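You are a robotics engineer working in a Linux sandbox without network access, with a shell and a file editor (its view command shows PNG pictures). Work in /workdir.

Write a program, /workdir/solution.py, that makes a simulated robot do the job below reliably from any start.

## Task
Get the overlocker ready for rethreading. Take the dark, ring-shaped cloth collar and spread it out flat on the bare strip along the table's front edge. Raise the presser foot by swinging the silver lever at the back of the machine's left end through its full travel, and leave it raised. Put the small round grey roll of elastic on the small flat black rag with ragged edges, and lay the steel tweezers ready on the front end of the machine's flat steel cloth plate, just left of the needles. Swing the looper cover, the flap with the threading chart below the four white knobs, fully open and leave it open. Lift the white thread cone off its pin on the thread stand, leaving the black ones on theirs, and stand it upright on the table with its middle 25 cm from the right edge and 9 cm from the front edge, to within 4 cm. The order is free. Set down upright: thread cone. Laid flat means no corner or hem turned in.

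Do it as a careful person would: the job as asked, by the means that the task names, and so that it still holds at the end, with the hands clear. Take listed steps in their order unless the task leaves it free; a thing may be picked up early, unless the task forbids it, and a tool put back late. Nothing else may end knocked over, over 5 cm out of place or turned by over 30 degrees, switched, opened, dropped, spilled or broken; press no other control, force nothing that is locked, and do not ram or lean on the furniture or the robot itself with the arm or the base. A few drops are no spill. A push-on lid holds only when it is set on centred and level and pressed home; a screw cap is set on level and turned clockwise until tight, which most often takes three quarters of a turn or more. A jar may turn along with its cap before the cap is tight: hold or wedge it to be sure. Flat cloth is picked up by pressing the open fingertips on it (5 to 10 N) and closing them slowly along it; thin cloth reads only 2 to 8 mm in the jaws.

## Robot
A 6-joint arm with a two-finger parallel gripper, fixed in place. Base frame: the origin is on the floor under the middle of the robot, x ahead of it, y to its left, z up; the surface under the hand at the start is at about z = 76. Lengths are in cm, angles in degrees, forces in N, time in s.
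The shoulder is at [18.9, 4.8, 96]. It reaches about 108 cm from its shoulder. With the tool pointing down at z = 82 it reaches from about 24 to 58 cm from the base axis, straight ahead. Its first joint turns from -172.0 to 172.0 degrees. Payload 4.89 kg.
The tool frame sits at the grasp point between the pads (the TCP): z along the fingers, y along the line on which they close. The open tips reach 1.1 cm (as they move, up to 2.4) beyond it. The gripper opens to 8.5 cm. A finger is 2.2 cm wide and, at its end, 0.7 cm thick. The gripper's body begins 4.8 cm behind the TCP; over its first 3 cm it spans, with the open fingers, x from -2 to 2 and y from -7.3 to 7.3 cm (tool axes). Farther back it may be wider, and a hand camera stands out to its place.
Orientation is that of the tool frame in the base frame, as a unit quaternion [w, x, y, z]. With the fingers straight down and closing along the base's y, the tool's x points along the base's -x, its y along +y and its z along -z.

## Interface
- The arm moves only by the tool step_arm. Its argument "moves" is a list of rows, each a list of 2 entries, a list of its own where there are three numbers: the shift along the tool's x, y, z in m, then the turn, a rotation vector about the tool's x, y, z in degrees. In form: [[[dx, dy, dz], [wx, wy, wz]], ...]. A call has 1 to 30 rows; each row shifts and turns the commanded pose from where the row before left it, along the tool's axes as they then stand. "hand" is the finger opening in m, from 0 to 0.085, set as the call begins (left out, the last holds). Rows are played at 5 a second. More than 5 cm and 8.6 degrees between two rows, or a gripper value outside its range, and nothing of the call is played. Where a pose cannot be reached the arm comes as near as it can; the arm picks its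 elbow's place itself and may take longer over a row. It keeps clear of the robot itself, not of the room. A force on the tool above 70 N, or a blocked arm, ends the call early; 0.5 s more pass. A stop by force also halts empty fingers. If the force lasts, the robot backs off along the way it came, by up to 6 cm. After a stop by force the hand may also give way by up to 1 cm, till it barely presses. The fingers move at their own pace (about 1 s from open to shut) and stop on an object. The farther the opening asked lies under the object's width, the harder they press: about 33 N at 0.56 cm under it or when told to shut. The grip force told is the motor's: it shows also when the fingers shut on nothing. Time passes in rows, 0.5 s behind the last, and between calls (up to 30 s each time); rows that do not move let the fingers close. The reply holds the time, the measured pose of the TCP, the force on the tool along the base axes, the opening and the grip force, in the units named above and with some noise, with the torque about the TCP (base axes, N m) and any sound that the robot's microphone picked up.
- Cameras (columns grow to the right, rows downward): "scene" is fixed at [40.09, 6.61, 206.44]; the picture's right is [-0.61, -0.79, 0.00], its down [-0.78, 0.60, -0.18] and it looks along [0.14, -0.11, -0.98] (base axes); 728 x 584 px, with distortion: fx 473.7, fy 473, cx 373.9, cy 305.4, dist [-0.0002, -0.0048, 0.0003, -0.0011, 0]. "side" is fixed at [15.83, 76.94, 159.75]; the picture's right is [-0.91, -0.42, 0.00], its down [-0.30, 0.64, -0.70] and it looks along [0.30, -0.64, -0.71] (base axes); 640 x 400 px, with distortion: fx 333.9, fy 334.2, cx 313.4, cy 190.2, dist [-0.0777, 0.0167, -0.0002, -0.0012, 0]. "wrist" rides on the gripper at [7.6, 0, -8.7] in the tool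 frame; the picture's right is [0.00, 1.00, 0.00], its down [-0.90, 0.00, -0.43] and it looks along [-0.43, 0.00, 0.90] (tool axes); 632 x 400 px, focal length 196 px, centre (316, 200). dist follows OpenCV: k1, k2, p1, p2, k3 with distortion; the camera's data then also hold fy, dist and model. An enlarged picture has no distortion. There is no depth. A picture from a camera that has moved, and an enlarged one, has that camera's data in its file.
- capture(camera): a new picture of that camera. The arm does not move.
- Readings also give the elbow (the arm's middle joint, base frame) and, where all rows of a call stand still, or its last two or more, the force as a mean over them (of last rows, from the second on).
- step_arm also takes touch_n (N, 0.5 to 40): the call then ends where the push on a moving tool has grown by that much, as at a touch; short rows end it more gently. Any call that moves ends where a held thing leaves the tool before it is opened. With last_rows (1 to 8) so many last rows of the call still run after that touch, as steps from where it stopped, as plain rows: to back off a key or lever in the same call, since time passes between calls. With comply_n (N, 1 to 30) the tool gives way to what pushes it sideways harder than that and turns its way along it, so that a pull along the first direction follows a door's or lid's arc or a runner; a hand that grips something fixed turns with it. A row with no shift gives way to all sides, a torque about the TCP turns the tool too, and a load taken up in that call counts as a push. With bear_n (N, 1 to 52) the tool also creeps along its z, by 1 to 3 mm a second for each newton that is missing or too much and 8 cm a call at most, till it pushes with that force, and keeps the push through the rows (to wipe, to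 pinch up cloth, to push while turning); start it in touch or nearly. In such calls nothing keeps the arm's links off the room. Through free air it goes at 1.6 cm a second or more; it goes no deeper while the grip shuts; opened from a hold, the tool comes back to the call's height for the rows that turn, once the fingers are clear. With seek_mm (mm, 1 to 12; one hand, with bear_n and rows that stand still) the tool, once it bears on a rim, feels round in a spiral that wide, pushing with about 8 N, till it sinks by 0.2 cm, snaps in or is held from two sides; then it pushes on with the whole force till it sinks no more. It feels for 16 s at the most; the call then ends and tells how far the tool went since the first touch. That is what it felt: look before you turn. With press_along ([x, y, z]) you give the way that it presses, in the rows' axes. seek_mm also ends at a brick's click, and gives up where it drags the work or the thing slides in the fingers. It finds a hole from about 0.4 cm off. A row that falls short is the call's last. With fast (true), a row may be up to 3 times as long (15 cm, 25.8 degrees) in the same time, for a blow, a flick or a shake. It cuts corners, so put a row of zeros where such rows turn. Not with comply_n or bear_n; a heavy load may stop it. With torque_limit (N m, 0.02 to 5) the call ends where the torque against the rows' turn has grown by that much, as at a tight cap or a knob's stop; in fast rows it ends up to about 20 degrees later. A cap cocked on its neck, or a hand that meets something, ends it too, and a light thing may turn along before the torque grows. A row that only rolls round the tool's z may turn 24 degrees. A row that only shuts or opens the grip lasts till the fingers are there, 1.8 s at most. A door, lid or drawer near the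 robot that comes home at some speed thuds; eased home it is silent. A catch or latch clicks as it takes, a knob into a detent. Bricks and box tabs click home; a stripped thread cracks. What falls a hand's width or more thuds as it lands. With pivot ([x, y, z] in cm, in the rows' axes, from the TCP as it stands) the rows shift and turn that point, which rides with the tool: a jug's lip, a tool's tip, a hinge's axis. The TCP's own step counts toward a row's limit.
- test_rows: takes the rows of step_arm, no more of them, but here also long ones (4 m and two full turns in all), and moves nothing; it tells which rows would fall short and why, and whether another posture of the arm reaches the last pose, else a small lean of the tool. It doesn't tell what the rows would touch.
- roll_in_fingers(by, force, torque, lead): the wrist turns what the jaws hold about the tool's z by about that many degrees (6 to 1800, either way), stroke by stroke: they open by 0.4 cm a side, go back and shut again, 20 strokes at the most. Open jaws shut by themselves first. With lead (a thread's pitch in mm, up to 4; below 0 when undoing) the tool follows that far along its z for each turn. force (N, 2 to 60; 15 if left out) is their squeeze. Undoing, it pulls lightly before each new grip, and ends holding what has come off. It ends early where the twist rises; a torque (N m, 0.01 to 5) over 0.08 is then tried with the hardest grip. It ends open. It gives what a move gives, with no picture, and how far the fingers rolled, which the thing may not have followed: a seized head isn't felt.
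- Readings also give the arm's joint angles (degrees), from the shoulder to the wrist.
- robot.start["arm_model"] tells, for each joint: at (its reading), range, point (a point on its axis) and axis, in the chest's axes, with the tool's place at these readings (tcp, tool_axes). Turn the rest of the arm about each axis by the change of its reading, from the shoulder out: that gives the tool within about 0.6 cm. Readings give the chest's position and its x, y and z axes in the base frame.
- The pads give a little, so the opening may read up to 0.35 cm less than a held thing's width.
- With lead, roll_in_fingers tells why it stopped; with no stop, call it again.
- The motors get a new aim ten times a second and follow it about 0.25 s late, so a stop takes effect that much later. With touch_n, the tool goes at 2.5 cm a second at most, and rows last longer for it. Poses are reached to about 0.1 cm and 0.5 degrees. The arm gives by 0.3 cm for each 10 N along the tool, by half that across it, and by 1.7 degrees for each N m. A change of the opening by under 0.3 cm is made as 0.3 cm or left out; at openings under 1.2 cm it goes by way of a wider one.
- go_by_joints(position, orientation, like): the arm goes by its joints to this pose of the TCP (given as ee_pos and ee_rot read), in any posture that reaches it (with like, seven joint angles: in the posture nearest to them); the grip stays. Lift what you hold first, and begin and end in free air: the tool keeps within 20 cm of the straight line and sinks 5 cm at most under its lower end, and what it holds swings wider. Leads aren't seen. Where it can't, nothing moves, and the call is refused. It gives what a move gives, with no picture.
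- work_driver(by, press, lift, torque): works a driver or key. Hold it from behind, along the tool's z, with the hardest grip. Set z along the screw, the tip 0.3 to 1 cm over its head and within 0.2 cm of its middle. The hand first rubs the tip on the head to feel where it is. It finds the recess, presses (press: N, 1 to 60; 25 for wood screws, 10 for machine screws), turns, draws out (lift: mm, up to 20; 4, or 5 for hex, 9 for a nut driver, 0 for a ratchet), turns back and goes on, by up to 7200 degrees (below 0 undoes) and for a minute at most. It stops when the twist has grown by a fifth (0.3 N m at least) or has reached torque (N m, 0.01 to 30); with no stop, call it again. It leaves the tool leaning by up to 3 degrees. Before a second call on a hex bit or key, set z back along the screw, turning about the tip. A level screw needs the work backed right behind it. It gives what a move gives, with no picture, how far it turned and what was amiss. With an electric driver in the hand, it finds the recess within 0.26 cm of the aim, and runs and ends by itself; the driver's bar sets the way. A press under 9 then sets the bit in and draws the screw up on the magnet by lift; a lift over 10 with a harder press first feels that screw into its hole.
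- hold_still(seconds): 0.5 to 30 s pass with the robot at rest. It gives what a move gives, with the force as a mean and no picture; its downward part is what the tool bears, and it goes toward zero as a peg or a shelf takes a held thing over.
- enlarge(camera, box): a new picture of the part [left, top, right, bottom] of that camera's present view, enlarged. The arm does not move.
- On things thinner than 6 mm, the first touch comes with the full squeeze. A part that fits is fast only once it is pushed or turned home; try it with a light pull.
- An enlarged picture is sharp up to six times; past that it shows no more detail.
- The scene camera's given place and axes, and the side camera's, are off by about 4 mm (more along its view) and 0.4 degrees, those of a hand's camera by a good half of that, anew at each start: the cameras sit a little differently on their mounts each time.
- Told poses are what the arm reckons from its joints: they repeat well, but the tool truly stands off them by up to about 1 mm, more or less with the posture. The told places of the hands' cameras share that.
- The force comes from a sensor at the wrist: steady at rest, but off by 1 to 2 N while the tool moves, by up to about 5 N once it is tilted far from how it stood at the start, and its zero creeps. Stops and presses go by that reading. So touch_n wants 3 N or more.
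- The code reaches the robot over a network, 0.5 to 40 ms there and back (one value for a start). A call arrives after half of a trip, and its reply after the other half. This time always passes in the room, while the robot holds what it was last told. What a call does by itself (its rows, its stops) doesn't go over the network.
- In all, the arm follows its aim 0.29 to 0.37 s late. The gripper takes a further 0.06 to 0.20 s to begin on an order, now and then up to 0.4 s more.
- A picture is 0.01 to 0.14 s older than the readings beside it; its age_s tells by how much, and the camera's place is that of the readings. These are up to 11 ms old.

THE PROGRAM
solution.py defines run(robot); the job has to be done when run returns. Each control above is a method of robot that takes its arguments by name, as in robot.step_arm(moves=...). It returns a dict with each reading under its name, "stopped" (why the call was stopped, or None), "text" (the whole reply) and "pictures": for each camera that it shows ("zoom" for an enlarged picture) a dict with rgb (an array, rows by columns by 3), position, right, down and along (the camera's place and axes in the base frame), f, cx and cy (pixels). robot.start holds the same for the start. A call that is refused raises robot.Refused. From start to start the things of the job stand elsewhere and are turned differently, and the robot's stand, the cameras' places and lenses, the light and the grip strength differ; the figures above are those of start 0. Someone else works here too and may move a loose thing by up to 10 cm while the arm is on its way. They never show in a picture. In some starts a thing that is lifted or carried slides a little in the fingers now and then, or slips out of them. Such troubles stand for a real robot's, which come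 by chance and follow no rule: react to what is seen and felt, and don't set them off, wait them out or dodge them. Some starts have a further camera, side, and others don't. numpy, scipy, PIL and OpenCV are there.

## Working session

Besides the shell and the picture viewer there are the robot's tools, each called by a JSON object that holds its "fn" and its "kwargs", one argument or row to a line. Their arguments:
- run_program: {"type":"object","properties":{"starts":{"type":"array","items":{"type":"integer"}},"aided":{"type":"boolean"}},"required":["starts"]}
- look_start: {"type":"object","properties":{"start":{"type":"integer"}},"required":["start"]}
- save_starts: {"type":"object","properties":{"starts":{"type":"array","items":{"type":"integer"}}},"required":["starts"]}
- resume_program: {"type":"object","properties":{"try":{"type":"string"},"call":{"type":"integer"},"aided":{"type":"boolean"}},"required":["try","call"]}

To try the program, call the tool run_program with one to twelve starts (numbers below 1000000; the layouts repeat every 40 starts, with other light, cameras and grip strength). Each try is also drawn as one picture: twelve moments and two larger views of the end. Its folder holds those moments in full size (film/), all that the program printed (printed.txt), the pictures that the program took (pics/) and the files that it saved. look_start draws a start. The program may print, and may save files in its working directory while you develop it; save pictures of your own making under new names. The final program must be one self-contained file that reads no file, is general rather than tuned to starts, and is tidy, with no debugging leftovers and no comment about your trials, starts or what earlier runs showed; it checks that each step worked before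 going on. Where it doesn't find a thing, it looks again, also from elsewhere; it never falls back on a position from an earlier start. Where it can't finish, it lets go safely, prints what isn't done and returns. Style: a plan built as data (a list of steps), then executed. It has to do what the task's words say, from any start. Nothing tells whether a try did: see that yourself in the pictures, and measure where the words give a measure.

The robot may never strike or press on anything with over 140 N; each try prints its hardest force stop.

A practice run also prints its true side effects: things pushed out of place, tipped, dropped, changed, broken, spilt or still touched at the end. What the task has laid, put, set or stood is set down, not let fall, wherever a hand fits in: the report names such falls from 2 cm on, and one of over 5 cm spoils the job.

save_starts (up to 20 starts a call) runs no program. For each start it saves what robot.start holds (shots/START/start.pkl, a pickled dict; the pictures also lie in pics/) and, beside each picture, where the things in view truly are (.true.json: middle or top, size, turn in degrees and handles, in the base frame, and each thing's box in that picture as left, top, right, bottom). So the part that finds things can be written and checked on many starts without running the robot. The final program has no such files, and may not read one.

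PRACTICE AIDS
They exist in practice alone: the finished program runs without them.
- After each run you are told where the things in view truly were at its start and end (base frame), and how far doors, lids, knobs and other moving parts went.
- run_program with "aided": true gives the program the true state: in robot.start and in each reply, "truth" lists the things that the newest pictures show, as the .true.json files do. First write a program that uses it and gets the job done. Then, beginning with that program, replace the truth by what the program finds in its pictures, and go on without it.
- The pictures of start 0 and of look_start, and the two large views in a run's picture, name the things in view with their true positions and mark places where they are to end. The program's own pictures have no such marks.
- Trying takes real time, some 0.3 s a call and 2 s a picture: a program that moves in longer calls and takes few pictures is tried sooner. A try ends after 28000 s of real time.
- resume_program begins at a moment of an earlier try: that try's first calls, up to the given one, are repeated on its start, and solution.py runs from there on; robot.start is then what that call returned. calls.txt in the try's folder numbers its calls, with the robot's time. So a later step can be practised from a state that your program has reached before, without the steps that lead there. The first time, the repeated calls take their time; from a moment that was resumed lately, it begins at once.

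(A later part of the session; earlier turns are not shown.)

```bash
cd /workdir/dev/src; cat 20_view.py
```

```text
# ---------------------------------------------------------------------------------------------- pictures

class View:
    """A picture with its camera's place and axes in a frame."""

    def __init__(self, picture, frame, offset=(0.0, 0.0, 0.0), lowest=np.inf):
        axes = np.array([picture["right"], picture["down"], picture["along"]], float)
        self.eye = frame.from_base(np.asarray(picture["position"], float) + np.asarray(offset) @ axes)
        self.axes = axes @ frame.axes
        self.focal = vec(picture["f"], picture.get("fy", picture["f"]))
        self.centre = vec(picture["cx"], picture["cy"])
        self.distortion = picture.get("dist")
        self.lowest = lowest
        self.rgb = np.asarray(picture["rgb"], np.float32)
        self.tone = np.log(self.rgb.mean(2) + 10)

    def sample(self, points, image=None):
        """What the picture (its log brightness by default) shows at points; NaN where they are out of view."""
        local = (np.asarray(points, float) - self.eye) @ self.axes.T
        depth = np.maximum(local[..., 2], 1e-3)
        x, y = local[..., 0] / depth, local[..., 1] / depth
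        hidden = ~(y <= self.lowest)
        if self.distortion is not None:
            k1, k2, p1, p2, k3 = self.distortion
            r = x * x + y * y
            gain = 1 + k1 * r + k2 * r * r + k3 * r ** 3
            hidden |= r > 2
            x, y = (x * gain + 2 * p1 * x * y + p2 * (r + 2 * x * x),
                    y * gain + p1 * (r + 2 * y * y) + 2 * p2 * x * y)
        u, v = (np.where(hidden, -9, c + f * w) for c, f, w in zip(self.centre, self.focal, (x, y)))
        image = self.tone if image is None else image
        return ndimage.map_coordinates(image, [v.ravel(), u.ravel()], order=1, cval=np.nan).reshape(u.shape)

    def ray(self, u, v):
        return unit(np.append((vec(u, v) - self.centre) / self.focal, 1) @ self.axes)

    def at_height(self, u, v, z):
        ray = self.ray(u, v)
        return self.eye + ray * (z - self.eye[2]) / ray[2]


def crossing(eyes, rays):
    """The point nearest to some rays."""
    across = [np.eye(3) - np.outer(ray, ray) for ray in rays]
    return np.linalg.solve(sum(across), sum(m @ eye for m, eye in zip(across, eyes)))


def camera_offset(picture):
    """How far the wrist camera stands off its told place (right, down, along), from the open fingertips."""
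    gap_depth, edge_depth, edge_slope = 12.3, 11.7, 0.158
    xs, ys = np.arange(-0.5, 0.5, 0.001), np.arange(0.02, 0.36, 0.001)
    u, v = np.meshgrid(picture["cx"] + picture["f"] * xs, picture["cy"] + picture["f"] * ys)
    grey = ndimage.map_coordinates(picture["rgb"].mean(2), [v, u], order=1, mode="nearest")
    dark = cv2.morphologyEx((grey < 0.65 * np.median(grey[:100])).astype(np.uint8), cv2.MORPH_OPEN, np.ones((15, 15)))
    inner, top = [], []
    for side in (1, -1):
        finger = dark[:, ::side][:, :300]
        row = np.argmax(finger.sum(1) > 30)
        columns = np.flatnonzero(finger[row:row + 140].sum(0) > 10)
        if not len(columns):
            return None
        inner.append(xs[::side][columns[-1]])
        top.append(ys[row])
    depth = FULL_OPENING / (inner[1] - inner[0])
    along = gap_depth - depth
    offset = vec(-np.mean(inner) * depth, edge_slope * edge_depth - np.mean(top) * (edge_depth - along), along)
    return offset if abs(top[0] - top[1]) < 0.015 and np.all(np.abs(offset) < [1.0, 1.0, 1.8]) else None


def find_table(view):
    """The table's azimuth and the distances of its front and right edge in a view; None for an edge not seen."""
    step = 0.25
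    points = grid((30, -10), 80, 120, step, 0)
    tone = cv2.GaussianBlur(view.sample(points, np.log(view.rgb.min(2) + 8)), (0, 0), 1.2)
    gx, gy = (np.nan_to_num(g) / step for g in np.gradient(tone))
    strength = np.hypot(gx, gy)
    edge = strength > 0.15
    points, weight, facing = points[edge], np.minimum(strength[edge], 0.5), np.degrees(np.arctan2(gy, gx))[edge]
    bins = np.arange(-130, 130, 0.1)
    places = bins[:-1] + 0.05

    def longest_edge(azimuth, allowed, among=True):
        chosen = (np.cos(np.radians(facing - azimuth)) > 0.97) & among
        lengths = np.histogram(points[chosen] @ heading(azimuth), bins, weights=weight[chosen])[0]
        lengths = ndimage.gaussian_filter1d(lengths, 3) * allowed * step * step / 0.05
        return lengths.max(), azimuth, places[lengths.argmax()]

    near = (places > 8) & (places < 45)
    azimuth = max(longest_edge(a, near) for a in np.arange(-80.0, 80.0))[1]
    length, azimuth, front = max(longest_edge(azimuth + a, near) for a in np.arange(-1, 1, 0.05))
    depth = points @ heading(azimuth) - front
    side_length, _, right = longest_edge(azimuth + 90, places < -10, (depth > 1) & (depth < 45))
    return azimuth, front if length > 30 else None, right if side_length > 18 else None


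def find_knobs(view):
    """The rays to the brass dots of the four knobs, from right to left, or None."""
    rgb = cv2.GaussianBlur(view.rgb, (0, 0), 1.0)
    warmth = np.log((rgb[..., 0] + 10) / (rgb[..., 2] + 10))
    warmth = cv2.morphologyEx(warmth, cv2.MORPH_TOPHAT, disc(25))
    count, _, stats, centres = cv2.connectedComponentsWithStats((warmth > 0.3).astype(np.uint8))
    pixels = [centres[i] for i in range(1, count) if 12 < stats[i, 4] < 400 and stats[i, 2:4].max() < 28]
    places = np.array([view.at_height(*pixel, KNOB_HEIGHT) for pixel in pixels])
    rows = []
    for first in places:
        for last in places:
            if last[1] - first[1] > 7 and abs(np.linalg.norm(last - first) - 3 * KNOB_PITCH) < 0.8:
                misses = np.linalg.norm(np.linspace(first, last, 4)[:, None] - places, axis=2)
                rows.append((misses.min(1).max(), tuple(misses.argmin(1))))
    if not rows or min(rows)[0] > 0.25:
        return None
    return [view.ray(*pixels[i]) for i in min(rows)[1]]


def dark_patches(view, points, level=0.45):
    """Masks of the dark patches among a grid of points, the largest first."""
    grey = view.sample(points, view.rgb.mean(2))
    if np.isnan(grey).all():
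        return []
    labels, count = ndimage.label(grey < level * np.nanpercentile(grey, 75))
    sizes = np.bincount(labels.ravel())[1:]
    return [labels == i + 1 for i in np.argsort(-sizes)[:min(count, 6)]]


def is_cut_off(mask, view, points):
    """Whether a patch runs out of the grid or out of the view."""
    seen = ndimage.binary_erosion(~np.isnan(view.sample(points)), iterations=2)
    return bool((mask & ~seen).any())


def find_rag(view, centre, half):
    """The middle of a small black patch that lies free on the table, or None."""
    step = 0.2
    points = grid(centre, half, 1.5 * half, step, 0.2)
    for mask in dark_patches(view, points):
        whole = ndimage.binary_fill_holes(cv2.morphologyEx(mask.astype(np.uint8), cv2.MORPH_CLOSE, disc(5)))
        inside = ndimage.distance_transform_edt(whole) * step
        solid = (whole.sum() - mask.sum()) * step ** 2 < 22
        if 60 < whole.sum() * step ** 2 < 220 and inside.max() > 3 and solid and not is_cut_off(mask, view, points):
            return points[inside > 0.8 * inside.max()].mean(0) * [1, 1, 0]
    return None


def find_roll(view, centre, half, floor=0.0):
    """The place of the roll, known by its rim and the pale ring on its top, or None."""
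    spokes = heading(np.arange(0.0, 360.0, 15.0))

    def likeness(places):
        hub, ring, top, beyond = (view.sample(places[..., None, :] + spokes * r) for r in (1.15, 1.5, 1.82, 2.5))
        pale = np.clip(ring - np.maximum(hub, top), -0.1, 0.12) / 0.12
        rim = np.clip(np.abs(beyond - top), 0, 0.25) / 0.25
        return np.nan_to_num(pale * rim, nan=-0.3).mean(-1)

    points = grid(centre, half, 1.5 * half, 0.15, floor + ROLL_HEIGHT)
    place, score = polish(lambda v: likeness(vec(*v, floor + ROLL_HEIGHT)), points[peak(likeness(points))][:2], [0.1, 0.1])
    return vec(*place, floor) if score > 0.4 else None


def find_tweezers(view, centre, half, floor=0.0, azimuths=np.arange(0.0, 180.0, 2.0)):
    """The middle of the tweezers and the direction from there to their heel, or None."""
    step, z = 0.1, floor + TWEEZERS_HEIGHT / 2
    points = grid(centre, 1.5 * half, 1.5 * half, step, z)
    tone = view.sample(points)
    seen = ~np.isnan(tone)
    tone = cv2.GaussianBlur(tone[tuple(ndimage.distance_transform_edt(~seen, return_indices=True)[1])], (0, 0), 0.7)
    dark = np.clip(cv2.morphologyEx(tone, cv2.MORPH_BLACKHAT, disc(2.2 / step)) - 0.04, 0, 0.25) / 0.25 * seen
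    dark = dark.astype(np.float32)
    size, length = len(dark), round(TWEEZERS_LENGTH / step)
    guesses = []
    for azimuth in azimuths:
        spin = cv2.getRotationMatrix2D((size // 2, size // 2), -azimuth, 1)
        band = cv2.blur(cv2.warpAffine(dark, spin, (size, size)), (7, 1))
        ridge = band - np.minimum(np.roll(band, 13, 1), np.roll(band, -13, 1))
        part = cv2.blur(ridge, (1, length // 5))
        parts = np.array([np.roll(part, k * (length // 5), 0) for k in range(-3, 4)])
        score = (parts[1:-1].mean(0) + parts[1:-1].min(0) - np.abs(parts[0]) / 2 - np.abs(parts[-1]) / 2) / 2
        i, j = peak(score)
        column, row = cv2.invertAffineTransform(spin) @ vec(j, i, 1)
        guesses.append((score[i, j], points[0, 0, 0] + row * step, points[0, 0, 1] + column * step, azimuth))

    stations = np.linspace(-0.485, 0.485, 40)[:, None] * TWEEZERS_LENGTH
    spread = np.interp(stations, [-6.85, -3.0, 5.4], [0.52, 0.55, 0.1])

    def likeness(pose):
        middle, along, across = vec(*pose[:2], z), heading(pose[2]), heading(pose[2] + 90)

        def darkness(ahead, aside):
            index = (middle + ahead * along + aside * across - points[0, 0])[:, :2] / step
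            return ndimage.map_coordinates(dark, index.T, order=1)

        blades = np.mean([darkness(stations, side * spread + nudge) for side in (1, -1) for nudge in (-0.1, 0.1)])
        flanks = np.mean([darkness(stations, side * (spread + 0.6)) for side in (1, -1)])
        ends = np.mean([darkness(stations[k] * np.linspace(1.04, 1.2, 8)[:, None], side * spread[k])
                        for k in (0, -1) for side in (1, -1)])
        return blades - 0.6 * flanks - 0.25 * ends

    ridge_score, x, y, azimuth = max(guesses)
    pose, score = max((polish(likeness, [x, y, azimuth + flip], [0.3, 0.3, 2]) for flip in (0, 180)), key=lambda r: r[1])
    if ridge_score < 0.2 or score < 0.3:
        return None
    return vec(*pose[:2], floor), heading(pose[2])


def cone_likeness(view, feet, axis=UP):
    """How well a pale cone with a black foot ring fits a view, for places of its foot."""
    feet = np.asarray(feet, float)[..., None, :]
    toward = view.eye - feet
    toward = toward - (toward @ axis)[..., None] * axis
    toward /= np.linalg.norm(toward, axis=-1, keepdims=True)
    aside = np.cross(axis, toward)

    def tone(height, radius, angles):
        a = np.radians(angles)[:, None]
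        return view.sample(feet + axis * height + radius * (toward * np.cos(a) + aside * np.sin(a)))

    def contrast(bright, dark):
        return np.nan_to_num(np.clip(bright - dark, -0.3, 0.9) / 0.9).mean(-1)

    front, sides = np.linspace(-65, 65, 7), vec(-90, 90)
    ring = tone(0.3, CONE_RADIUS, front)
    body = np.min([tone(h, 2.1, front / 2) for h in (2.5, 4.0, 5.5)], axis=0)
    return (contrast(tone(1.0, 2.2, front), ring) + contrast(tone(-0.35, CONE_RADIUS, front), ring)
            + contrast(tone(0.2, CONE_RADIUS + 0.3, sides), tone(0.25, CONE_RADIUS, sides * 0.75))
            + contrast(body, ring)) / 4


def find_cone(views, centre, half, heights):
    """The foot of the upright pale cone as seen in some views, or None."""
    def likeness(feet):
        return np.min([cone_likeness(view, feet) for view in views], axis=0)

    feet = np.array([grid(centre, half, half, 0.3, z) for z in heights])
    foot, score = polish(lambda v: np.mean([cone_likeness(view, v) for view in views]), feet[peak(likeness(feet))],
                         [0.2, 0.2, 0.1])
    return foot if likeness(foot) > 0.6 else None


def clutter(view, points):
    """How much there is to see, other than bare table, at some points."""
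    middle = points.reshape(-1, 3).mean(0)
    bare = np.nanpercentile(view.sample(grid(middle, 4, 4, 0.2, 0)), 75)
    return float(np.nan_to_num(np.clip(bare - view.sample(points) - 0.15, 0, 0.3) / 0.3, nan=0.5).mean())


def finger_marks(place, closing, opening):
    """Points of the table that the two fingertips would come down on."""
    aside, out = np.meshgrid(np.linspace(-1.4, 1.4, 15), np.linspace(0, 1.0, 6) + opening / 2)
    return np.array([place + side * out[..., None] * closing + aside[..., None] * np.cross(UP, closing)
                     for side in (1, -1)])


def find_draped_band(view):
    """Where a band of dark cloth crosses the front end of the cloth plate, or None."""
    step = 0.05
    points = grid((PLATE_FRONT + 0.9, PLATE_MIDDLE[1] - 0.5), 0.2, 6.5, step, PLATE_HEIGHT + 0.1)
    grey = view.sample(points, view.rgb.mean(2)).mean(0)
    labels, count = ndimage.label(grey < 0.5 * np.nanpercentile(grey, 75))
    for label in range(1, count + 1):
        band = points[len(points) // 2, labels == label]
        if len(band) * step > 1.2:
            return band[min(len(band) // 2, round(1.5 / step))]
    return None


def fit_flat_collar(mask, points):
    """How well the collar's flat shape can be laid on a mask, and its origin and axes then, mirrored if face down."""
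    def features(image):
        gx, gy = np.gradient(cv2.GaussianBlur(image, (0, 0), 1.2))
        return np.dstack([0.16 * image, gx, gy])

    step, border, half = 3 * Collar.STEP, 20, 40
    padded = np.pad(mask.astype(np.float32), 3 * border)
    seen = features(cv2.resize(padded, None, fx=1 / 3, fy=1 / 3, interpolation=cv2.INTER_AREA))
    fits = []
    for axes in (turn_about(UP, azimuth) * [1, face, 1] for face in (1, -1) for azimuth in range(0, 360, 6)):
        outlines = [np.round(16 * (line @ axes[1::-1, :2].T / step + half)) for line in (COLLAR_HEM, COLLAR_HOLE)]
        shape = cv2.fillPoly(np.zeros((2 * half + 1,) * 2, np.uint8), [o.astype(np.int32) for o in outlines], 1, shift=4)
        score = cv2.matchTemplate(seen, features(shape.astype(np.float32)), cv2.TM_CCORR)
        origin = points[0, 0, :2] + (vec(*peak(score)) + half - border + 1 / 3) * step
        fits.append((float(score.max()), vec(*origin, 0), axes))
    return max(fits, key=lambda fit: fit[0])


class Collar:
    """The collar as seen from above, held against its flat shape."""
    STEP = 0.1

    def __init__(self, mask, points):
        whole = ndimage.binary_fill_holes(mask)
        self.area, self.spread = mask.sum() * self.STEP ** 2, whole.sum() * self.STEP ** 2
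        self.middle = points[mask].mean(0) * [1, 1, 0]
        contour = max(cv2.findContours(whole.astype(np.uint8), cv2.RETR_EXTERNAL, cv2.CHAIN_APPROX_NONE)[0], key=len)
        self.rim = resampled(smoothed(points[contour[:, 0, 1], contour[:, 0, 0]] * [1, 1, 0], 2), self.STEP)
        self.normals = outward_normals(self.rim, 12)
        self.fit, self.origin, self.axes = fit_flat_collar(mask, points)
        hem = smoothed(resampled(COLLAR_HEM, 0.4), 2) @ self.axes[:, :2].T + self.origin

        # The dent is where the rim falls shortest of the flat hem, the kink where it bends most sharply.
        bare = ndimage.map_coordinates(whole, (hem - points[0, 0])[:, :2].T / self.STEP, order=0) == 0
        gaps = np.linalg.norm(hem[:, None] - self.rim, axis=2).min(1) * bare
        worst = smoothed(gaps, 2).argmax()
        self.dent, self.flaw_normal = gaps[worst], outward_normals(hem, 3)[worst]
        offsets = self.rim - hem[worst]
        aside = np.linalg.norm(np.cross(offsets, self.flaw_normal), axis=1)
        self.flaw_place = self.rim[(np.linalg.norm(offsets, axis=1) + aside).argmin()]
        bends = np.linalg.norm(self.rim - 2 * smoothed(self.rim, 7) + smoothed(self.rim, 10), axis=1)
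        bends *= np.linalg.norm(self.rim - hem[0], axis=1) > 3
        self.kink = bends.max()
        if self.dent < 0.8 and self.kink > 0.05:
            self.flaw_place, self.flaw_normal = self.rim[bends.argmax()], self.normals[bends.argmax()]

    def unevenness(self):
        """Under 1 for a collar that lies flat with no corner or hem turned in."""
        return max((1 - self.area / COLLAR_AREA) / 0.028, (1 - self.spread / COLLAR_SPREAD) / 0.03,
                   self.dent / 0.75, self.kink / 0.052)

    def hem_toward(self, direction, origin, preference=0.0):
        """The point of the rim that lies in a direction from an origin, and the way out of the cloth there."""
        outward = self.rim - origin
        outward /= np.linalg.norm(outward, axis=1, keepdims=True) + 1e-9
        best = np.argmax(outward @ direction + preference)
        return self.rim[best], unit(outward[best] + self.normals[best])


def find_collar(view, centre, half, table):
    """The dark cloth of the collar's size nearest to a place, and whether it runs out of the view; or None.

    Where it touches the dark beyond the table's edge or a cloth behind the strip, a narrower area parts it from them.
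    """
    points = grid(centre, half, 1.3 * half, Collar.STEP, 0.4)
    depth, along, _ = np.moveaxis(table.from_base(points), -1, 0)
    found = []
    for margin, back in ((1.5, np.inf), (3.5, STRIP_DEPTH - 1)):
        within = (depth > margin) & (depth < back) & (along < TABLE_WIDTH - margin)
        for mask in dark_patches(view, np.where(within[..., None], points, np.nan)):
            thick = ndimage.distance_transform_edt(mask).max() * Collar.STEP > 1
            if thick and 25 < mask.sum() * Collar.STEP ** 2 < 1.15 * COLLAR_AREA:
                cut_off = is_cut_off(mask, view, points)
                distance = np.linalg.norm(points[mask].mean(0) - centre)
                found.append((distance + 15 * cut_off + 2 * margin, mask, cut_off))
    if not found:
        return None
    _, mask, cut_off = min(found, key=lambda patch: patch[0])
    return Collar(mask, points), cut_off
```

```bash
cd /workdir; cat dev/devlog.py dev/h4.py dev/h6.py dev/build.sh; ls runs | tail -20; grep -n "LAMP" runs/030_start92/log.txt | awk '{print $1,$2,$3,$4,$5,$6,$7,$8}' | uniq -f1 | head -20
```

```text
# dev logging
import pickle as _pk, functools as _ft, time as _tm, traceback as _tb
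np.set_printoptions(precision=2,suppress=True,linewidth=200)
def note(*a): open('log.txt','a').write(' '.join(str(x) for x in a)+'\n')
_H={}
def _wrap(name):
    f=globals()[name]
    def g(*a,**k):
        r=f(*a,**k); s=r
        if name=='find_collar' and r is not None: c=r[0]; s='area %.1f spread %.1f fit %.0f dent %.2f kink %.3f U %.2f mid %s cut %s'%(c.area,c.spread,c.fit,c.dent,c.kink,c.unevenness(),c.middle,r[1])
        if name=='find_knobs': s=r is not None
        note('   ',name,'#%d'%_H.get('n',0),s); return r
    globals()[name]=g
for _n in 'camera_offset find_table find_knobs find_rag find_roll find_tweezers find_cone find_draped_band find_collar cone_in_hand pick_tweezers cover_is_ajar smooth_out lay_out_again'.split(): _wrap(_n)
_zoom=Hand.zoom
def _z(self,*a,**k):
    v=_zoom(self,*a,**k); _H['n']=_H.get('n',0)+1
    w=View.__new__(View); w.__dict__.update(v.__dict__); d=dict(v.__dict__); d['rgb']=cv2.imencode('.jpg',v.rgb[...,::-1].astype(np.uint8),[1,95])[1]; d['tone']=None
    with open('views.pkl','ab') as f: _pk.dump((_H['n'],d,a,self.place,self.axes,self.frame.origin,self.frame.azimuth),f)
    return v
Hand.zoom=_z
_play=Hand.play
def _p(self,rows,opening=None,**o):
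    try: return _play(self,rows,opening,**o)
    finally:
        R=self.reading; note('      play',len(rows),opening,{k:v for k,v in o.items() if k!='press_along'} or '',self.place,'F',R['force'],'op',R['opening'],'t',R['clock'],(R['stopped'] or '')[:70])
Hand.play=_p
def _c(step):
    def act(job): note('STEP',step.goal); step.act(job)
    def check(job): r=step.check(job); note('CHECK',step.goal,r); return r
    return step._replace(act=act,check=check)
PLAN=[_c(s) for s in PLAN]; SURVEY=_c(SURVEY)

_p2=Hand.play
def _p3(self,rows,opening=None,**o):
    try: return _p2(self,rows,opening,**o)
    finally:
        if self.frame.origin[0]>40:
            t=self.robot.capture(camera='scene').get('truth') or []
            s=str([(x['name'],{k:v for k,v in x.items() if k not in('name','box','size')}) for x in t if x['name'] in('lamp neck','lamp head')])
            if s!=_H.get('lamp'): note('LAMP',s); _H['lamp']=s
Hand.play=_p3

def setup(robot,origin,az=0):
    job=Job(robot); job.hand.frame=Frame(np.array(origin,float),az); return job
def szoom(job,cam,target,half):
    import json
    P=job.cams[cam]; ax=np.array([P['right'],P['down'],P['along']]); x,y,z=ax@(job.hand.frame.to_base(target)-np.array(P['position'])); u,v,s=P['cx']+P['f']*x/z,P['cy']+P['f']*y/z,P['f']*half/z
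    H,W=P['rgb'].shape[:2]; box=np.clip([u-1.3*s,v-s,u+1.3*s,v+s],0,[W,H,W,H])
    return job.robot.enlarge(camera=cam,box=[int(b) for b in box])
def run(robot):
    job=setup(robot,(63.72,5.3,76)); hand=job.hand; job.cams={}
    for c in ('scene','side'):
        try: job.cams[c]=robot.capture(camera=c)['pictures'][c]
        except Exception as e: note(c,e)
    def show():
        for c in job.cams:
            r=szoom(job,c,vec(6,-26,33),19); note([{k:v for k,v in t.items() if k!='box'} for t in r['truth'] if 'cone' in t['name']])
        r=robot.capture(camera='wrist')
    show()
    for k in range(1,14):
        hand.play(hand.rows([(hand.place-vec(0.62,0.68,0.38),hand.axes)],0.5)); hand.wait(3); note(k,hand.reading['force'],hand.reading['moment'])
        if k in (4,8,13) : show()
        if np.linalg.norm(hand.reading['force'])>50: show(); break
#!/bin/bash
cd /workdir/dev; cat src/*.py "$@" > /workdir/solution.py; python -c "import ast;ast.parse(open('/workdir/solution.py').read())"; python -m pyflakes /workdir/solution.py 2>/dev/null | head
026_start18
026_start2
026_start23
026_start5
026_start8
027_start0
027_start1
027_start10
027_start13
027_start16
027_start18
027_start2
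027_start23
027_start5
027_start8
028_start2
029_start1
030_start20
030_start92
031_start92
15:LAMP [('lamp head', {'centre': [65.2, 17.8, 108.6], 'moves':
18:LAMP []      
36:LAMP [('lamp head', {'centre': [65.2, 17.8, 108.6], 'moves':
40:LAMP []      
45:LAMP [('lamp head', {'centre': [65.2, 17.8, 108.6], 'moves':
47:LAMP []      
62:LAMP [('lamp head', {'centre': [65.2, 17.8, 108.6], 'moves':
64:LAMP []      
78:LAMP [('lamp head', {'centre': [65.2, 17.8, 108.6], 'moves':
80:LAMP []      
95:LAMP [('lamp head', {'centre': [65.2, 17.8, 108.6], 'moves':
97:LAMP []      
112:LAMP [('lamp head', {'centre': [65.2, 17.8, 108.6], 'moves':
114:LAMP []      
132:LAMP [('lamp head', {'centre': [65.2, 17.8, 108.6], 'moves':
135:LAMP []      
142:LAMP [('lamp head', {'centre': [65.2, 17.8, 108.6], 'moves':
144:LAMP []      
160:LAMP [('lamp head', {'centre': [65.2, 17.8, 108.6], 'moves':
162:LAMP []      
```

```bash
cd /workdir; cat runs/031*/printed.txt | cut -c1-260 | tail -60; ls runs/031*/ runs/031*/pics
```

```text
runs/031_start92/:
calls.txt
film
film.png
log.txt
pics
printed.txt
solution.py

runs/031_start92/pics:
596_scene.json
596_scene.png
597_side.json
597_side.png
598_zoom.json
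598_zoom.png
599_zoom.json
599_zoom.png
600_wrist.json
600_wrist.png
609_zoom.json
609_zoom.png
610_zoom.json
610_zoom.png
611_wrist.json
611_wrist.png
620_zoom.json
620_zoom.png
621_zoom.json
621_zoom.png
622_wrist.json
622_wrist.png
634_zoom.json
634_zoom.png
635_zoom.json
635_zoom.png
636_wrist.json
636_wrist.png
```

```bash
cd /workdir; cat runs/031*/log.txt | cut -c1-260 | head -70; grep -n "LAMP \[(" runs/030_start92/log.txt | cut -c1-330 | uniq -f1 | head
```

```text
[{'name': 'part-used thread cone', 'centre': [67.7, -29.4, 104.2], 'size': [4.6, 4.6, 12.8], 'yaw': -34.0, 'tilt': 40, 'foot_top_z': [97.5, 110.9]}, {'name': 'cone thread', 'centre': [69.8, -22.7, 110.5], 'corners': [[73.9, -17.8, 114.5], [73.9, -17.8, 114.5],
[{'name': 'part-used thread cone', 'centre': [67.7, -29.4, 104.2], 'size': [4.6, 4.6, 12.8], 'yaw': -34.0, 'tilt': 40, 'foot_top_z': [97.5, 110.9]}, {'name': 'cone thread', 'centre': [69.8, -22.8, 110.5], 'corners': [[73.9, -17.8, 114.5], [73.9, -17.8, 114.5],
      play 2 None  [  2.44 -34.08  31.02] F [5.1, 9.1, 3.5] op 3.64 t 566.1 
      play 3 None  [  2.46 -34.07  31.07] F [4.8, 8.7, 3.3] op 3.64 t 567.3 
1 [4.8, 8.7, 3.3] [-0.2, -0.21, 0.01]
      play 2 None  [  1.88 -34.59  30.78] F [7.1, 12.0, 5.7] op 3.64 t 568.2 
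      play 3 None  [  1.88 -34.58  30.79] F [7.0, 12.2, 5.8] op 3.64 t 569.4 
2 [7.0, 12.2, 5.8] [-0.18, -0.19, -0.04]
      play 2 None  [  1.32 -35.2   30.53] F [9.2, 15.0, 7.5] op 3.64 t 570.4 
      play 3 None  [  1.33 -35.2   30.54] F [9.0, 15.0, 7.5] op 3.64 t 571.6 
3 [9.0, 15.0, 7.5] [-0.19, -0.22, 0.02]
      play 2 None  [  0.77 -35.74  30.19] F [11.5, 18.1, 10.3] op 3.71 t 572.6 
      play 3 None  [  0.77 -35.74  30.2 ] F [11.6, 18.1, 10.0] op 3.71 t 573.8 
4 [11.6, 18.1, 10.0] [-0.11, -0.21, -0.01]
[{'name': 'part-used thread cone', 'centre': [65.5, -31.6, 103.1], 'size': [4.6, 4.6, 12.8], 'yaw': -34.0, 'tilt': 40, 'foot_top_z': [96.5, 109.8]}, {'name': 'cone thread', 'centre': [68.4, -24.2, 109.8], 'corners': [[73.8, -17.8, 114.5], [73.8, -17.8, 114.5],
[{'name': 'part-used thread cone', 'centre': [65.5, -31.6, 103.1], 'size': [4.6, 4.6, 12.8], 'yaw': -34.0, 'tilt': 40, 'foot_top_z': [96.5, 109.8]}, {'name': 'cone thread', 'centre': [68.4, -24.2, 109.8], 'corners': [[73.8, -17.8, 114.5], [73.8, -17.8, 114.5],
      play 2 None  [  0.22 -36.28  29.96] F [14.1, 21.3, 11.3] op 3.81 t 574.9 
      play 3 None  [  0.28 -36.28  29.92] F [13.8, 20.4, 11.9] op 3.81 t 576.8 
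5 [13.8, 20.4, 11.9] [-0.08, -0.23, 0.02]
      play 2 None  [ -0.29 -36.86  29.65] F [16.3, 22.9, 12.7] op 3.85 t 578.8 
      play 3 None  [ -0.29 -36.86  29.65] F [16.3, 22.7, 12.4] op 3.88 t 580.0 
6 [16.3, 22.7, 12.4] [-0.16, -0.25, 0.01]
      play 2 None  [ -0.84 -37.44  29.29] F [19.9, 26.2, 14.6] op 3.85 t 580.9 
      play 3 None  [ -0.83 -37.43  29.29] F [19.7, 26.4, 14.7] op 3.85 t 582.1 
7 [19.7, 26.4, 14.7] [-0.14, -0.13, -0.17]
      play 2 None  [ -1.43 -37.96  29.02] F [21.2, 29.2, 16.4] op 3.85 t 583.1 
      play 3 None  [ -1.43 -37.96  29.03] F [21.0, 29.1, 16.5] op 3.85 t 584.3 
8 [21.0, 29.1, 16.5] [-0.12, -0.17, -0.14]
[{'name': 'part-used thread cone', 'centre': [63.0, -33.4, 101.9], 'size': [4.6, 4.6, 12.8], 'yaw': -41.0, 'tilt': 20, 'foot_top_z': [95.0, 108.7]}, {'name': 'cone thread', 'centre': [67.1, -25.7, 109.1], 'corners': [[73.8, -17.9, 114.5], [73.8, -17.9, 114.5],
[{'name': 'part-used thread cone', 'centre': [63.0, -33.4, 101.9], 'size': [4.6, 4.6, 12.8], 'yaw': -41.0, 'tilt': 20, 'foot_top_z': [95.0, 108.7]}, {'name': 'cone thread', 'centre': [67.0, -25.7, 109.1], 'corners': [[73.8, -17.9, 114.5], [73.8, -17.9, 114.5],
      play 2 None  [ -2.18 -38.87  28.51] F [18.3, 24.4, 12.3] op 3.95 t 586.2 
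      play 3 None  [ -2.18 -38.87  28.51] F [18.1, 24.5, 12.5] op 3.95 t 587.4 
9 [18.1, 24.5, 12.5] [-0.19, -0.03, -0.3]
      play 2 None  [ -2.64 -39.45  28.18] F [20.6, 27.3, 14.6] op 3.99 t 588.3 
      play 3 None  [ -2.64 -39.45  28.18] F [20.5, 27.4, 14.3] op 4.03 t 589.5 
10 [20.5, 27.4, 14.3] [-0.19, 0.02, -0.38]
      play 2 None  [ -3.19 -40.01  27.86] F [22.8, 29.8, 15.6] op 4.13 t 590.5 
      play 3 None  [ -3.2  -40.01  27.85] F [22.4, 30.0, 15.4] op 4.17 t 591.7 
11 [22.4, 30.0, 15.4] [-0.23, -0.02, -0.41]
      play 2 None  [ -3.72 -40.69  27.52] F [24.9, 30.9, 17.0] op 4.27 t 592.7 
      play 3 None  [ -3.75 -40.66  27.57] F [24.0, 31.3, 17.6] op 4.38 t 593.9 
12 [24.0, 31.3, 17.6] [-0.11, 0.05, -0.39]
      play 2 None  [ -4.36 -41.25  27.21] F [26.8, 32.3, 18.3] op 4.48 t 594.8 
      play 3 None  [ -4.36 -41.25  27.19] F [27.0, 32.3, 18.0] op 4.48 t 596.0 
13 [27.0, 32.3, 18.0] [-0.14, 0.07, -0.46]
[{'name': 'part-used thread cone', 'centre': [59.3, -36.2, 100.1], 'size': [4.6, 4.6, 12.8], 'yaw': -44.0, 'tilt': 2, 'foot_top_z': [93.7, 106.6]}, {'name': 'cone thread', 'centre': [66.0, -26.6, 108.9], 'corners': [[73.8, -17.9, 114.5], [73.8, -17.9, 114.5], 
[{'name': 'part-used thread cone', 'centre': [59.3, -36.2, 100.1], 'size': [4.6, 4.6, 12.8], 'yaw': -44.0, 'tilt': 2, 'foot_top_z': [93.7, 106.6]}, {'name': 'cone thread', 'centre': [66.0, -26.6, 108.9], 'corners': [[73.8, -17.9, 114.5], [73.8, -17.9, 114.5], 
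15:LAMP [('lamp head', {'centre': [65.2, 17.8, 108.6], 'moves': 'turns', 'axis': [-0.75, 0.66, 0.0], 'pivot': [69.2, 14.1, 108.5], 'now': 0.0, 'shut_open': [-50.0, 50.0]})]
345:LAMP [('lamp head', {'centre': [65.4, 18.0, 108.6], 'moves': 'turns', 'axis': [-0.74, 0.67, 0.0], 'pivot': [69.4, 14.2, 108.5], 'now': 0.0, 'shut_open': [-50.0, 50.0]})]
353:LAMP [('lamp head', {'centre': [65.4, 18.0, 108.6], 'moves': 'turns', 'axis': [-0.74, 0.67, 0.0], 'pivot': [69.4, 14.2, 108.5], 'now': 0.0, 'shut_open': [-50.0, 50.0]}), ('lamp neck', {'centre': [74.8, 6.9, 105.2], 'handles': [[72.2, 11.7, 107.8]], 'moves': 'turns', 'axis': [0.0, 0.0, 1.0], 'pivot': [77.2, -0.7, 101.2], 'now
360:LAMP [('lamp head', {'centre': [65.4, 18.0, 108.6], 'moves': 'turns', 'axis': [-0.74, 0.67, 0.0], 'pivot': [69.4, 14.2, 108.5], 'now': 0.0, 'shut_open': [-50.0, 50.0]})]
363:LAMP [('lamp head', {'centre': [65.4, 18.0, 108.6], 'moves': 'turns', 'axis': [-0.74, 0.67, 0.0], 'pivot': [69.4, 14.2, 108.5], 'now': 0.0, 'shut_open': [-50.0, 50.0]}), ('lamp neck', {'centre': [74.8, 6.9, 105.2], 'handles': [[72.2, 11.7, 107.8]], 'moves': 'turns', 'axis': [0.0, 0.0, 1.0], 'pivot': [77.2, -0.7, 101.2], 'now
365:LAMP [('lamp head', {'centre': [65.4, 18.0, 108.6], 'moves': 'turns', 'axis': [-0.74, 0.67, 0.0], 'pivot': [69.4, 14.2, 108.5], 'now': 0.0, 'shut_open': [-50.0, 50.0]})]
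418:LAMP [('lamp neck', {'centre': [74.8, 6.9, 105.2], 'handles': [[72.2, 11.7, 107.8]], 'moves': 'turns', 'axis': [0.0, 0.0, 1.0], 'pivot': [77.2, -0.7, 101.2], 'now': -0.8, 'shut_open': [-25.0, 70.0]})]
503:LAMP [('lamp head', {'centre': [65.4, 18.0, 108.6], 'moves': 'turns', 'axis': [-0.74, 0.67, 0.0], 'pivot': [69.4, 14.2, 108.5], 'now': 0.0, 'shut_open': [-50.0, 50.0]})]
510:LAMP [('lamp head', {'centre': [65.4, 18.0, 108.6], 'moves': 'turns', 'axis': [-0.74, 0.67, 0.0], 'pivot': [69.4, 14.2, 108.5], 'now': 0.0, 'shut_open': [-50.0, 50.0]}), ('lamp neck', {'centre': [74.8, 6.9, 105.2], 'handles': [[72.2, 11.7, 107.8]], 'moves': 'turns', 'axis': [0.0, 0.0, 1.0], 'pivot': [77.2, -0.7, 101.2], 'now
512:LAMP [('lamp head', {'centre': [65.4, 18.0, 108.6], 'moves': 'turns', 'axis': [-0.74, 0.67, 0.0], 'pivot': [69.4, 14.2, 108.5], 'now': 0.0, 'shut_open': [-50.0, 50.0]})]
```

```bash
cd /workdir; grep -n -v LAMP runs/030_start92/log.txt | sed -n '/STEP stand the white/,$p' | cut -c1-220 | head -70; cat runs/030_start92/printed.txt | cut -c1-300
```

```text
386:STEP stand the white cone on the table
387:      play 6 None  [-14.02 -18.04  30.03] F [-1.5, 0.6, -1.5] op 0.0 t 540.2 
389:      play 3 None  [ -6.01 -26.67  34.7 ] F [-2.5, -0.1, -1.2] op 0.0 t 541.4 
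390:      play 4 None  [ -0.7  -17.28  34.82] F [-1.7, 0.7, -1.3] op 0.0 t 542.9 
391:    find_cone #37 [ 14.34 -32.26  16.04]
392:      play 6 8  [  5.96 -32.22  27.56] F [-2.5, -0.2, -1.8] op 8.01 t 544.9 
393:      play 9 None {'touch_n': 5} [ 14.05 -32.28  24.18] F [-2.7, 0.0, -1.5] op 8.01 t 549.0 
394:      play 4 3  [ 14.1  -32.25  24.21] F [-3.2, -0.3, -2.1] op 3.71 t 551.2 
395:      play 11 None {'touch_n': 12} [ 14.04 -32.27  39.94] F [-3.7, -0.1, -2.5] op 3.57 t 558.1 
396:    cone_in_hand #38 (array([ 12.84, -32.3 ,  29.16]), array([ 0.14, -0.  ,  0.99]))
397:      play 6 None {'touch_n': 12} [ 14.13 -32.32  42.75] F [-2.9, -0.3, -2.9] op 3.57 t 560.3 
398:      play 5 None {'touch_n': 6} [ 12.14 -33.75  42.69] F [-2.3, -0.9, -2.0] op 3.57 t 561.9 
399:      play 12 None  [  3.09 -33.48  31.28] F [2.8, 6.0, 1.7] op 3.64 t 565.0 
400:      play 22 None {'touch_n': 30} [ -0.36 -36.95  29.83] F [16.3, 23.3, 12.4] op 3.74 t 568.8 stopped in row 17: the force on the tool changed by as much as was ask
401:      play 6 None  [ -8.28 -34.78  21.87] F [-4.1, -3.9, -1.9] op 3.6 t 570.5 stopped in row 6: the force on the tool passed its limit at 78 N (the 
402:      play 2 None  [ -8.12 -34.38  21.91] F [-2.2, 0.5, -2.3] op 3.6 t 571.5 
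403:      play 21 None {'touch_n': 4.0} [ -8.05 -34.35   7.91] F [-2.3, 0.2, -2.7] op 3.57 t 578.1 stopped in row 16: the force on the tool changed by as much as was ask
404:      play 3 6.07  [ -8.04 -34.36   7.91] F [-2.1, 0.3, -1.8] op 6.12 t 579.7 
405:      play 9 None {'touch_n': 15} [-14.   -31.78  12.7 ] F [-1.7, 0.0, -2.2] op 6.12 t 583.5 
406:      play 9 None  [-17.01 -24.99  24.13] F [-0.3, 0.3, 0.2] op 6.12 t 586.1 
407:STEP stand the white cone on the table
408:      play 8 None  [-37.97 -23.58  18.95] F [-1.1, -0.6, 0.1] op 6.09 t 588.3 
409:    find_cone #39 None
410:      play 3 None  [-38.63 -22.45  18.93] F [-1.2, -1.2, -0.5] op 6.12 t 589.5 
411:    find_cone #40 None
412:      play 9 None  [-14.02 -17.82  29.96] F [-2.2, -0.1, -1.2] op 6.12 t 592.0 
413:      play 3 None  [ -6.08 -26.68  34.74] F [-2.6, 0.3, -1.8] op 6.12 t 593.2 
414:      play 4 None  [ -0.74 -17.3   34.8 ] F [-1.4, 0.2, -1.5] op 6.12 t 594.6 
415:    find_cone #42 None
416:      play 4 None  [ -0.03 -14.65  34.77] F [-2.2, 0.4, -2.1] op 6.12 t 596.5 
417:      play 4 None  [ 5.27 -5.31 34.83] F [-1.6, 0.6, -1.7] op 6.12 t 597.9 
419:    find_cone #44 None
420:      play 9 None  [-12.04 -36.65  34.82] F [-2.0, 0.2, -2.1] op 6.12 t 600.7 
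422:      play 4 None  [ -6.72 -27.26  34.71] F [-1.1, -0.1, -1.7] op 6.12 t 602.1 
423:    find_cone #46 None
424:      play 2 None  [ -6.73 -27.29  34.7 ] F [-1.4, -0.3, -1.7] op 6.12 t 603.5 
425:      play 3 8.5  [ -6.73 -27.29  34.7 ] F [-1.5, -0.3, -2.1] op 8.5 t 605.1 
426:      play 9 None {'touch_n': 15} [-11.22 -22.78  39.69] F [-1.5, 0.9, -1.8] op 8.5 t 609.0 
427:      play 4 None  [-13.95 -18.09  29.96] F [-1.4, -0.2, -0.7] op 8.47 t 610.5 
428:      play 7 None  [-17.07 -18.09  24.04] F [0.5, 0.5, 0.3] op 8.5 t 612.5 
429:STEP stand the white cone on the table
430:      play 8 None  [-38.01 -23.53  19.1 ] F [-1.3, -0.6, -0.1] op 8.47 t 614.7 
431:    find_cone #47 None
432:      play 3 None  [-38.53 -22.68  19.  ] F [-1.6, -0.7, -0.4] op 8.5 t 615.8 
433:    find_cone #48 None
434:      play 9 None  [-14.01 -17.94  30.06] F [-1.9, 0.0, -1.4] op 8.5 t 618.3 
435:      play 3 None  [ -6.05 -26.64  34.64] F [-2.5, 0.0, -1.3] op 8.5 t 619.5 
436:      play 4 None  [ -0.71 -17.26  34.82] F [-1.1, 0.3, -1.3] op 8.47 t 620.9 
437:    find_cone #50 None
438:      play 4 None  [ -0.11 -14.62  34.8 ] F [-2.3, 0.3, -1.8] op 8.5 t 622.5 
439:      play 4 None  [ 5.26 -5.27 34.74] F [-1.9, 0.4, -1.7] op 8.5 t 624.0 
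441:    find_cone #52 None
442:      play 9 None  [-12.04 -36.62  34.93] F [-2.1, 0.2, -1.9] op 8.5 t 626.6 
444:      play 4 None  [ -6.69 -27.32  34.79] F [-1.5, 0.8, -1.7] op 8.5 t 628.0 
445:    find_cone #54 None
446:      play 2 None  [ -6.69 -27.35  34.78] F [-1.4, 0.7, -1.8] op 8.5 t 629.4 
447:      play 3 8.5  [ -6.69 -27.35  34.78] F [-1.4, 0.7, -1.7] op 8.5 t 630.5 
448:      play 9 None {'touch_n': 15} [-11.15 -22.87  39.69] F [-1.2, 0.6, -1.9] op 8.47 t 634.4 
449:      play 4 None  [-13.98 -18.02  29.96] F [-1.3, 0.0, -1.1] op 8.5 t 635.8 
450:      play 7 None  [-17.07 -18.02  24.08] F [-0.3, 0.2, 0.5] op 8.5 t 637.8 
451:STEP stand the white cone on the table
452:      play 8 None  [-37.97 -23.41  18.88] F [-1.2, -0.2, -0.6] op 8.47 t 640.0 
453:    find_cone #55 None
454:      play 3 None  [-38.48 -22.69  18.91] F [-1.9, -0.5, -0.1] op 8.5 t 641.1 
455:    find_cone #56 None
456:      play 9 None  [-14.05 -17.98  30.16] F [-1.6, 0.7, -1.3] op 8.5 t 643.6 
457:      play 3 None  [ -6.1  -26.67  34.74] F [-2.4, 0.0, -1.3] op 8.5 t 644.8 
458:      play 4 None  [ -0.67 -17.28  34.68] F [-1.5, 0.3, -1.9] op 8.5 t 646.3 
459:    find_cone #58 None
460:      play 4 None  [ -0.06 -14.61  34.82] F [-2.4, 0.0, -1.8] op 8.5 t 648.0 
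spread the collar flat on the front strip: Trouble('the fingers closed to 0.07 cm, which is not the thing')
spread the collar flat on the front strip: Trouble('the fingers closed to 0.00 cm, which is not the thing')
spread the collar flat on the front strip: Trouble('the fingers closed to 0.00 cm, which is not the thing')
stand the white cone on the table: Trouble('stopped in row 6: the force on the tool passed its limit at 78 N (the readings are from after the stop); the commanded pose is now the measured one')
stand the white cone on the table: Trouble('the white cone was not found')
stand the white cone on the table: Trouble('the white cone was not found')
stand the white cone on the table: Trouble('the white cone was not found')
stand the white cone on the table: Trouble('the white cone was not found')
stand the white cone on the table: Trouble('the white cone was not found')
stand the white cone on the table: Trouble('the white cone was not found')
stand the white cone on the table: Trouble('the white cone was not found')
stand the white cone on the table: Trouble('the white cone was not found')
stand the white cone on the table: Trouble('the white cone was not found')
Not done: stand the white cone on the table
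```

```bash
cd /workdir; sed -n 318,386p runs/030_start92/log.txt | cut -c1-150; echo; grep -v LAMP runs/030_start20/log.txt | sed -n '/STEP stand the white/,$p' | cut -c1-200 | head -24
```

```text
      play 2 None  [-37.29  52.41   6.56] F [0.1, -0.3, 0.0] op 0.0 t 443.5 
    smooth_out #27 None
      play 9 None  [-27.41  49.73  25.94] F [-0.3, 0.4, 0.6] op 0.0 t 445.9 
    find_collar #28 area 139.8 spread 174.6 fit 86 dent 0.33 kink 0.036 U 0.68 mid [-30.69  50.57   0.  ] cut False
CHECK spread the collar flat on the front strip True
STEP lay the tweezers on the cloth plate
      play 12 None  [-13.91  -1.95  28.77] F [0.6, 0.0, 0.6] op 0.0 t 449.7 
LAMP [('lamp head', {'centre': [65.2, 17.8, 108.6], 'moves': 'turns', 'axis': [-0.75, 0.66, 0.0], 'pivot': [69.2, 14.1, 108.5], 'now': 0.0, 'shut_open
    find_tweezers #29 (array([-7.08, -2.71,  0.  ]), array([-0.15,  0.99,  0.  ]))
      play 3 None  [-10.93  -2.64  15.25] F [-0.3, -0.1, 0.5] op 0.0 t 451.4 
LAMP []
    find_tweezers #30 (array([-7.01, -2.82,  0.  ]), array([-0.16,  0.99,  0.  ]))
      play 11 2.2  [-7.76  1.84  4.99] F [0.0, 0.4, 0.5] op 2.2 t 454.5 
      play 7 None {'touch_n': 4.0} [-7.72  1.8   2.58] F [0.4, 0.0, 0.4] op 2.2 t 456.5 
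      play 4 0.0  [-7.71  1.8   2.58] F [0.3, 0.0, 0.4] op 0.28 t 458.5 
    pick_tweezers #30 4.7
      play 3 None  [-7.71  1.81  6.57] F [-0.1, -0.1, 0.0] op 0.32 t 459.7 
      play 10 None  [-10.7    1.84  11.57] F [0.4, -0.1, 0.2] op 0.28 t 462.3 
      play 2 None  [-16.07   6.    13.02] F [-0.2, 0.2, 0.5] op 0.32 t 463.5 
      play 19 None  [-10.93  18.96  12.98] F [-0.6, 0.6, -0.2] op 0.32 t 467.9 
      play 6 None  [ 4.15 22.67 11.56] F [-0.3, 0.7, -0.4] op 0.28 t 469.7 
      play 12 None {'touch_n': 3} [ 4.09 22.68  8.96] F [-0.3, 0.6, 0.4] op 0.28 t 472.5 stopped in row 11: the force on the tool changed by as much a
      play 1 None  [ 4.12 22.66  9.05] F [0.1, 0.7, -0.5] op 0.28 t 473.3 
      play 3 1.8  [ 4.13 22.68  9.15] F [-0.7, 0.4, 2.2] op 1.78 t 474.7 
      play 3 None  [ 3.14 23.41 12.75] F [-0.1, 0.1, -0.2] op 1.78 t 475.9 
      play 20 None  [-14.99  16.99  14.08] F [0.2, -0.2, 0.5] op 1.78 t 480.5 
      play 2 None  [-18.01  19.03  22.02] F [-0.4, 0.4, 0.2] op 1.78 t 481.5 
LAMP [('lamp head', {'centre': [65.4, 18.0, 108.6], 'moves': 'turns', 'axis': [-0.74, 0.67, 0.0], 'pivot': [69.4, 14.2, 108.5], 'now': 0.0, 'shut_open
      play 5 None  [-0.95 17.98 19.55] F [-1.2, 0.1, -0.1] op 1.78 t 483.1 
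      play 4 None  [-18.03  19.02  21.93] F [0.2, 0.5, 0.3] op 1.78 t 484.5 
    find_tweezers #31 (array([ 2.13, 18.36,  6.5 ]), array([0.53, 0.85, 0.  ]))
CHECK lay the tweezers on the cloth plate True
STEP raise the presser foot
      play 5 None  [-13.87  33.01  27.99] F [-0.1, 0.1, -0.2] op 1.78 t 486.2 
      play 9 None  [ 6.52 29.61 30.84] F [-2.0, 0.5, -0.9] op 1.78 t 488.6 
LAMP [('lamp head', {'centre': [65.4, 18.0, 108.6], 'moves': 'turns', 'axis': [-0.74, 0.67, 0.0], 'pivot': [69.4, 14.2, 108.5], 'now': 0.0, 'shut_open
      play 25 0  [19.38 26.69 27.98] F [0.0, 0.5, 0.5] op 0.0 t 494.4 
      play 4 None  [19.44 22.01 23.51] F [0.5, 0.2, 0.7] op 0.0 t 495.8 
      play 28 None {'touch_n': 12} [19.4  21.43 18.35] F [0.6, 0.1, 2.5] op 0.0 t 501.1 stopped in row 24: the force on the tool changed by as much as
LAMP []
      play 2 None  [19.38 23.54 20.15] F [0.6, 0.5, 0.3] op 0.0 t 502.2 
      play 18 None  [-13.92  33.17  28.23] F [0.4, -0.3, 0.2] op 0.0 t 506.4 
LAMP [('lamp head', {'centre': [65.4, 18.0, 108.6], 'moves': 'turns', 'axis': [-0.74, 0.67, 0.0], 'pivot': [69.4, 14.2, 108.5], 'now': 0.0, 'shut_open
      play 1 None  [-13.99  32.95  28.03] F [0.2, 0.4, 0.7] op 0.0 t 507.2 
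      play 9 None  [ 6.5  29.78 30.95] F [-1.9, 0.8, -0.9] op 0.0 t 509.6 
LAMP [('lamp head', {'centre': [65.4, 18.0, 108.6], 'moves': 'turns', 'axis': [-0.74, 0.67, 0.0], 'pivot': [69.4, 14.2, 108.5], 'now': 0.0, 'shut_open
      play 8 None  [-13.96  32.92  27.93] F [0.3, 0.0, 0.8] op 0.0 t 511.8 
LAMP [('lamp head', {'centre': [65.4, 18.0, 108.6], 'moves': 'turns', 'axis': [-0.74, 0.67, 0.0], 'pivot': [69.4, 14.2, 108.5], 'now': 0.0, 'shut_open
CHECK raise the presser foot True
STEP open the looper cover
      play 8 None  [-12.16   1.02  22.74] F [-2.2, -0.3, -1.2] op 0.0 t 514.0 
    cover_is_ajar #34 False
      play 5 5  [-0.97 -2.12 13.45] F [-2.2, -0.2, -2.0] op 5.0 t 515.6 
LAMP []
      play 8 None {'touch_n': 4.0} [ 0.03 -2.22 13.46] F [-3.8, -0.3, -1.2] op 5.0 t 517.4 stopped in row 6: the force on the tool changed by as much 
      play 1 None  [-0.09 -2.03 13.47] F [-2.7, -0.5, -1.6] op 5.0 t 518.2 
      play 4 2  [-0.13 -2.05 13.47] F [-2.4, -0.9, -1.4] op 3.46 t 520.2 
      play 11 None {'touch_n': 25} [-6.56 -2.09 11.05] F [4.7, -0.4, -1.7] op 3.46 t 523.6 
      play 3 5  [-6.57 -2.09 11.05] F [-2.0, -0.7, -1.7] op 4.97 t 525.7 
      play 3 None  [-9.75 -2.08 15.14] F [-2.4, -0.9, -1.6] op 4.97 t 526.9 
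      play 3 0  [-2.39 -2.1  17.27] F [-2.0, -0.2, -0.9] op 0.0 t 528.1 
      play 7 None {'touch_n': 5} [-0.4  -2.12 14.78] F [-1.5, 0.1, -1.1] op 0.0 t 530.1 
      play 21 None {'touch_n': 12} [-8.18 -2.09  7.75] F [-0.8, -0.9, 0.1] op 0.0 t 535.5 stopped in row 20: the force on the tool changed by as much 
      play 6 None  [-12.24  -2.18  16.79] F [-0.9, 0.2, -1.1] op 0.0 t 537.3 
      play 2 None  [-12.2    1.04  22.68] F [-1.5, -0.6, -1.8] op 0.0 t 538.4 
LAMP [('lamp head', {'centre': [65.4, 18.0, 108.6], 'moves': 'turns', 'axis': [-0.74, 0.67, 0.0], 'pivot': [69.4, 14.2, 108.5], 'now': 0.0, 'shut_open
    cover_is_ajar #35 True
CHECK open the looper cover True
STEP stand the white cone on the table

STEP stand the white cone on the table
      play 6 None  [-13.95 -18.05  30.1 ] F [0.6, -0.8, -2.6] op 0.0 t 281.5 
      play 3 None  [ -6.1  -26.56  34.74] F [-0.3, -0.3, -3.0] op 0.0 t 282.8 
      play 4 None  [ -0.65 -17.3   34.72] F [-0.2, -1.9, -3.5] op 0.0 t 284.4 
    find_cone #26 [ 14.28 -32.76  15.93]
      play 6 8  [  5.94 -32.81  27.55] F [0.2, -0.4, -2.8] op 8.05 t 286.9 
      play 9 None {'touch_n': 5} [ 14.08 -32.67  23.97] F [-0.4, -1.0, -2.6] op 8.05 t 291.1 
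      play 4 3  [ 14.07 -32.67  23.98] F [-0.7, -1.0, -2.5] op 3.84 t 293.4 
      play 11 None {'touch_n': 12} [ 14.04 -32.67  39.77] F [0.2, -0.9, -3.4] op 3.84 t 300.3 
    cone_in_hand #27 (array([ 15.  , -32.67,  31.67]), array([-0.09,  0.  ,  1.  ]))
      play 5 None {'touch_n': 6} [ 12.07 -34.18  39.81] F [0.3, -0.4, -3.7] op 3.84 t 302.5 
      play 11 None  [  3.08 -34.15  30.95] F [0.3, -1.3, -3.8] op 3.84 t 305.4 
      play 22 None {'touch_n': 30} [ -3.7  -41.66  26.61] F [0.6, -0.9, -3.8] op 3.84 t 310.4 
      play 6 None  [-12.03 -33.11  18.07] F [0.2, -1.5, -3.4] op 3.84 t 312.3 
      play 10 None  [-31.52 -19.53  14.03] F [0.3, -0.2, -2.2] op 3.8 t 315.0 
    cone_in_hand #28 (array([-30.38, -18.62,   5.49]), array([-0.11, -0.09,  0.99]))
      play 2 None  [-32.86 -20.52  10.48] F [-0.1, 0.5, -2.2] op 3.8 t 316.6 
      play 13 None {'touch_n': 3} [-32.84 -20.5    7.99] F [0.0, 0.0, -0.9] op 3.8 t 318.8 stopped in row 9: the force on the tool changed by as much as was aske
      play 3 7.5  [-32.85 -20.5    7.99] F [-0.1, 0.2, -1.1] op 7.47 t 320.7 
      play 8 None  [-35.68 -22.77   9.45] F [-0.1, 1.1, -1.6] op 7.47 t 322.0 
      play 2 None  [-35.67 -22.77   9.45] F [0.1, 0.8, -1.4] op 7.47 t 323.1 
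      play 3 8.5  [-35.67 -22.77   9.45] F [0.1, 0.9, -1.4] op 8.49 t 324.5 
      play 9 None {'touch_n': 15} [-35.73 -22.86   9.55] F [0.0, 0.9, -1.6] op 8.49 t 325.4 
      play 14 None  [-35.73 -22.89   9.66] F [-0.1, 0.5, -1.4] op 8.49 t 326.3 
```

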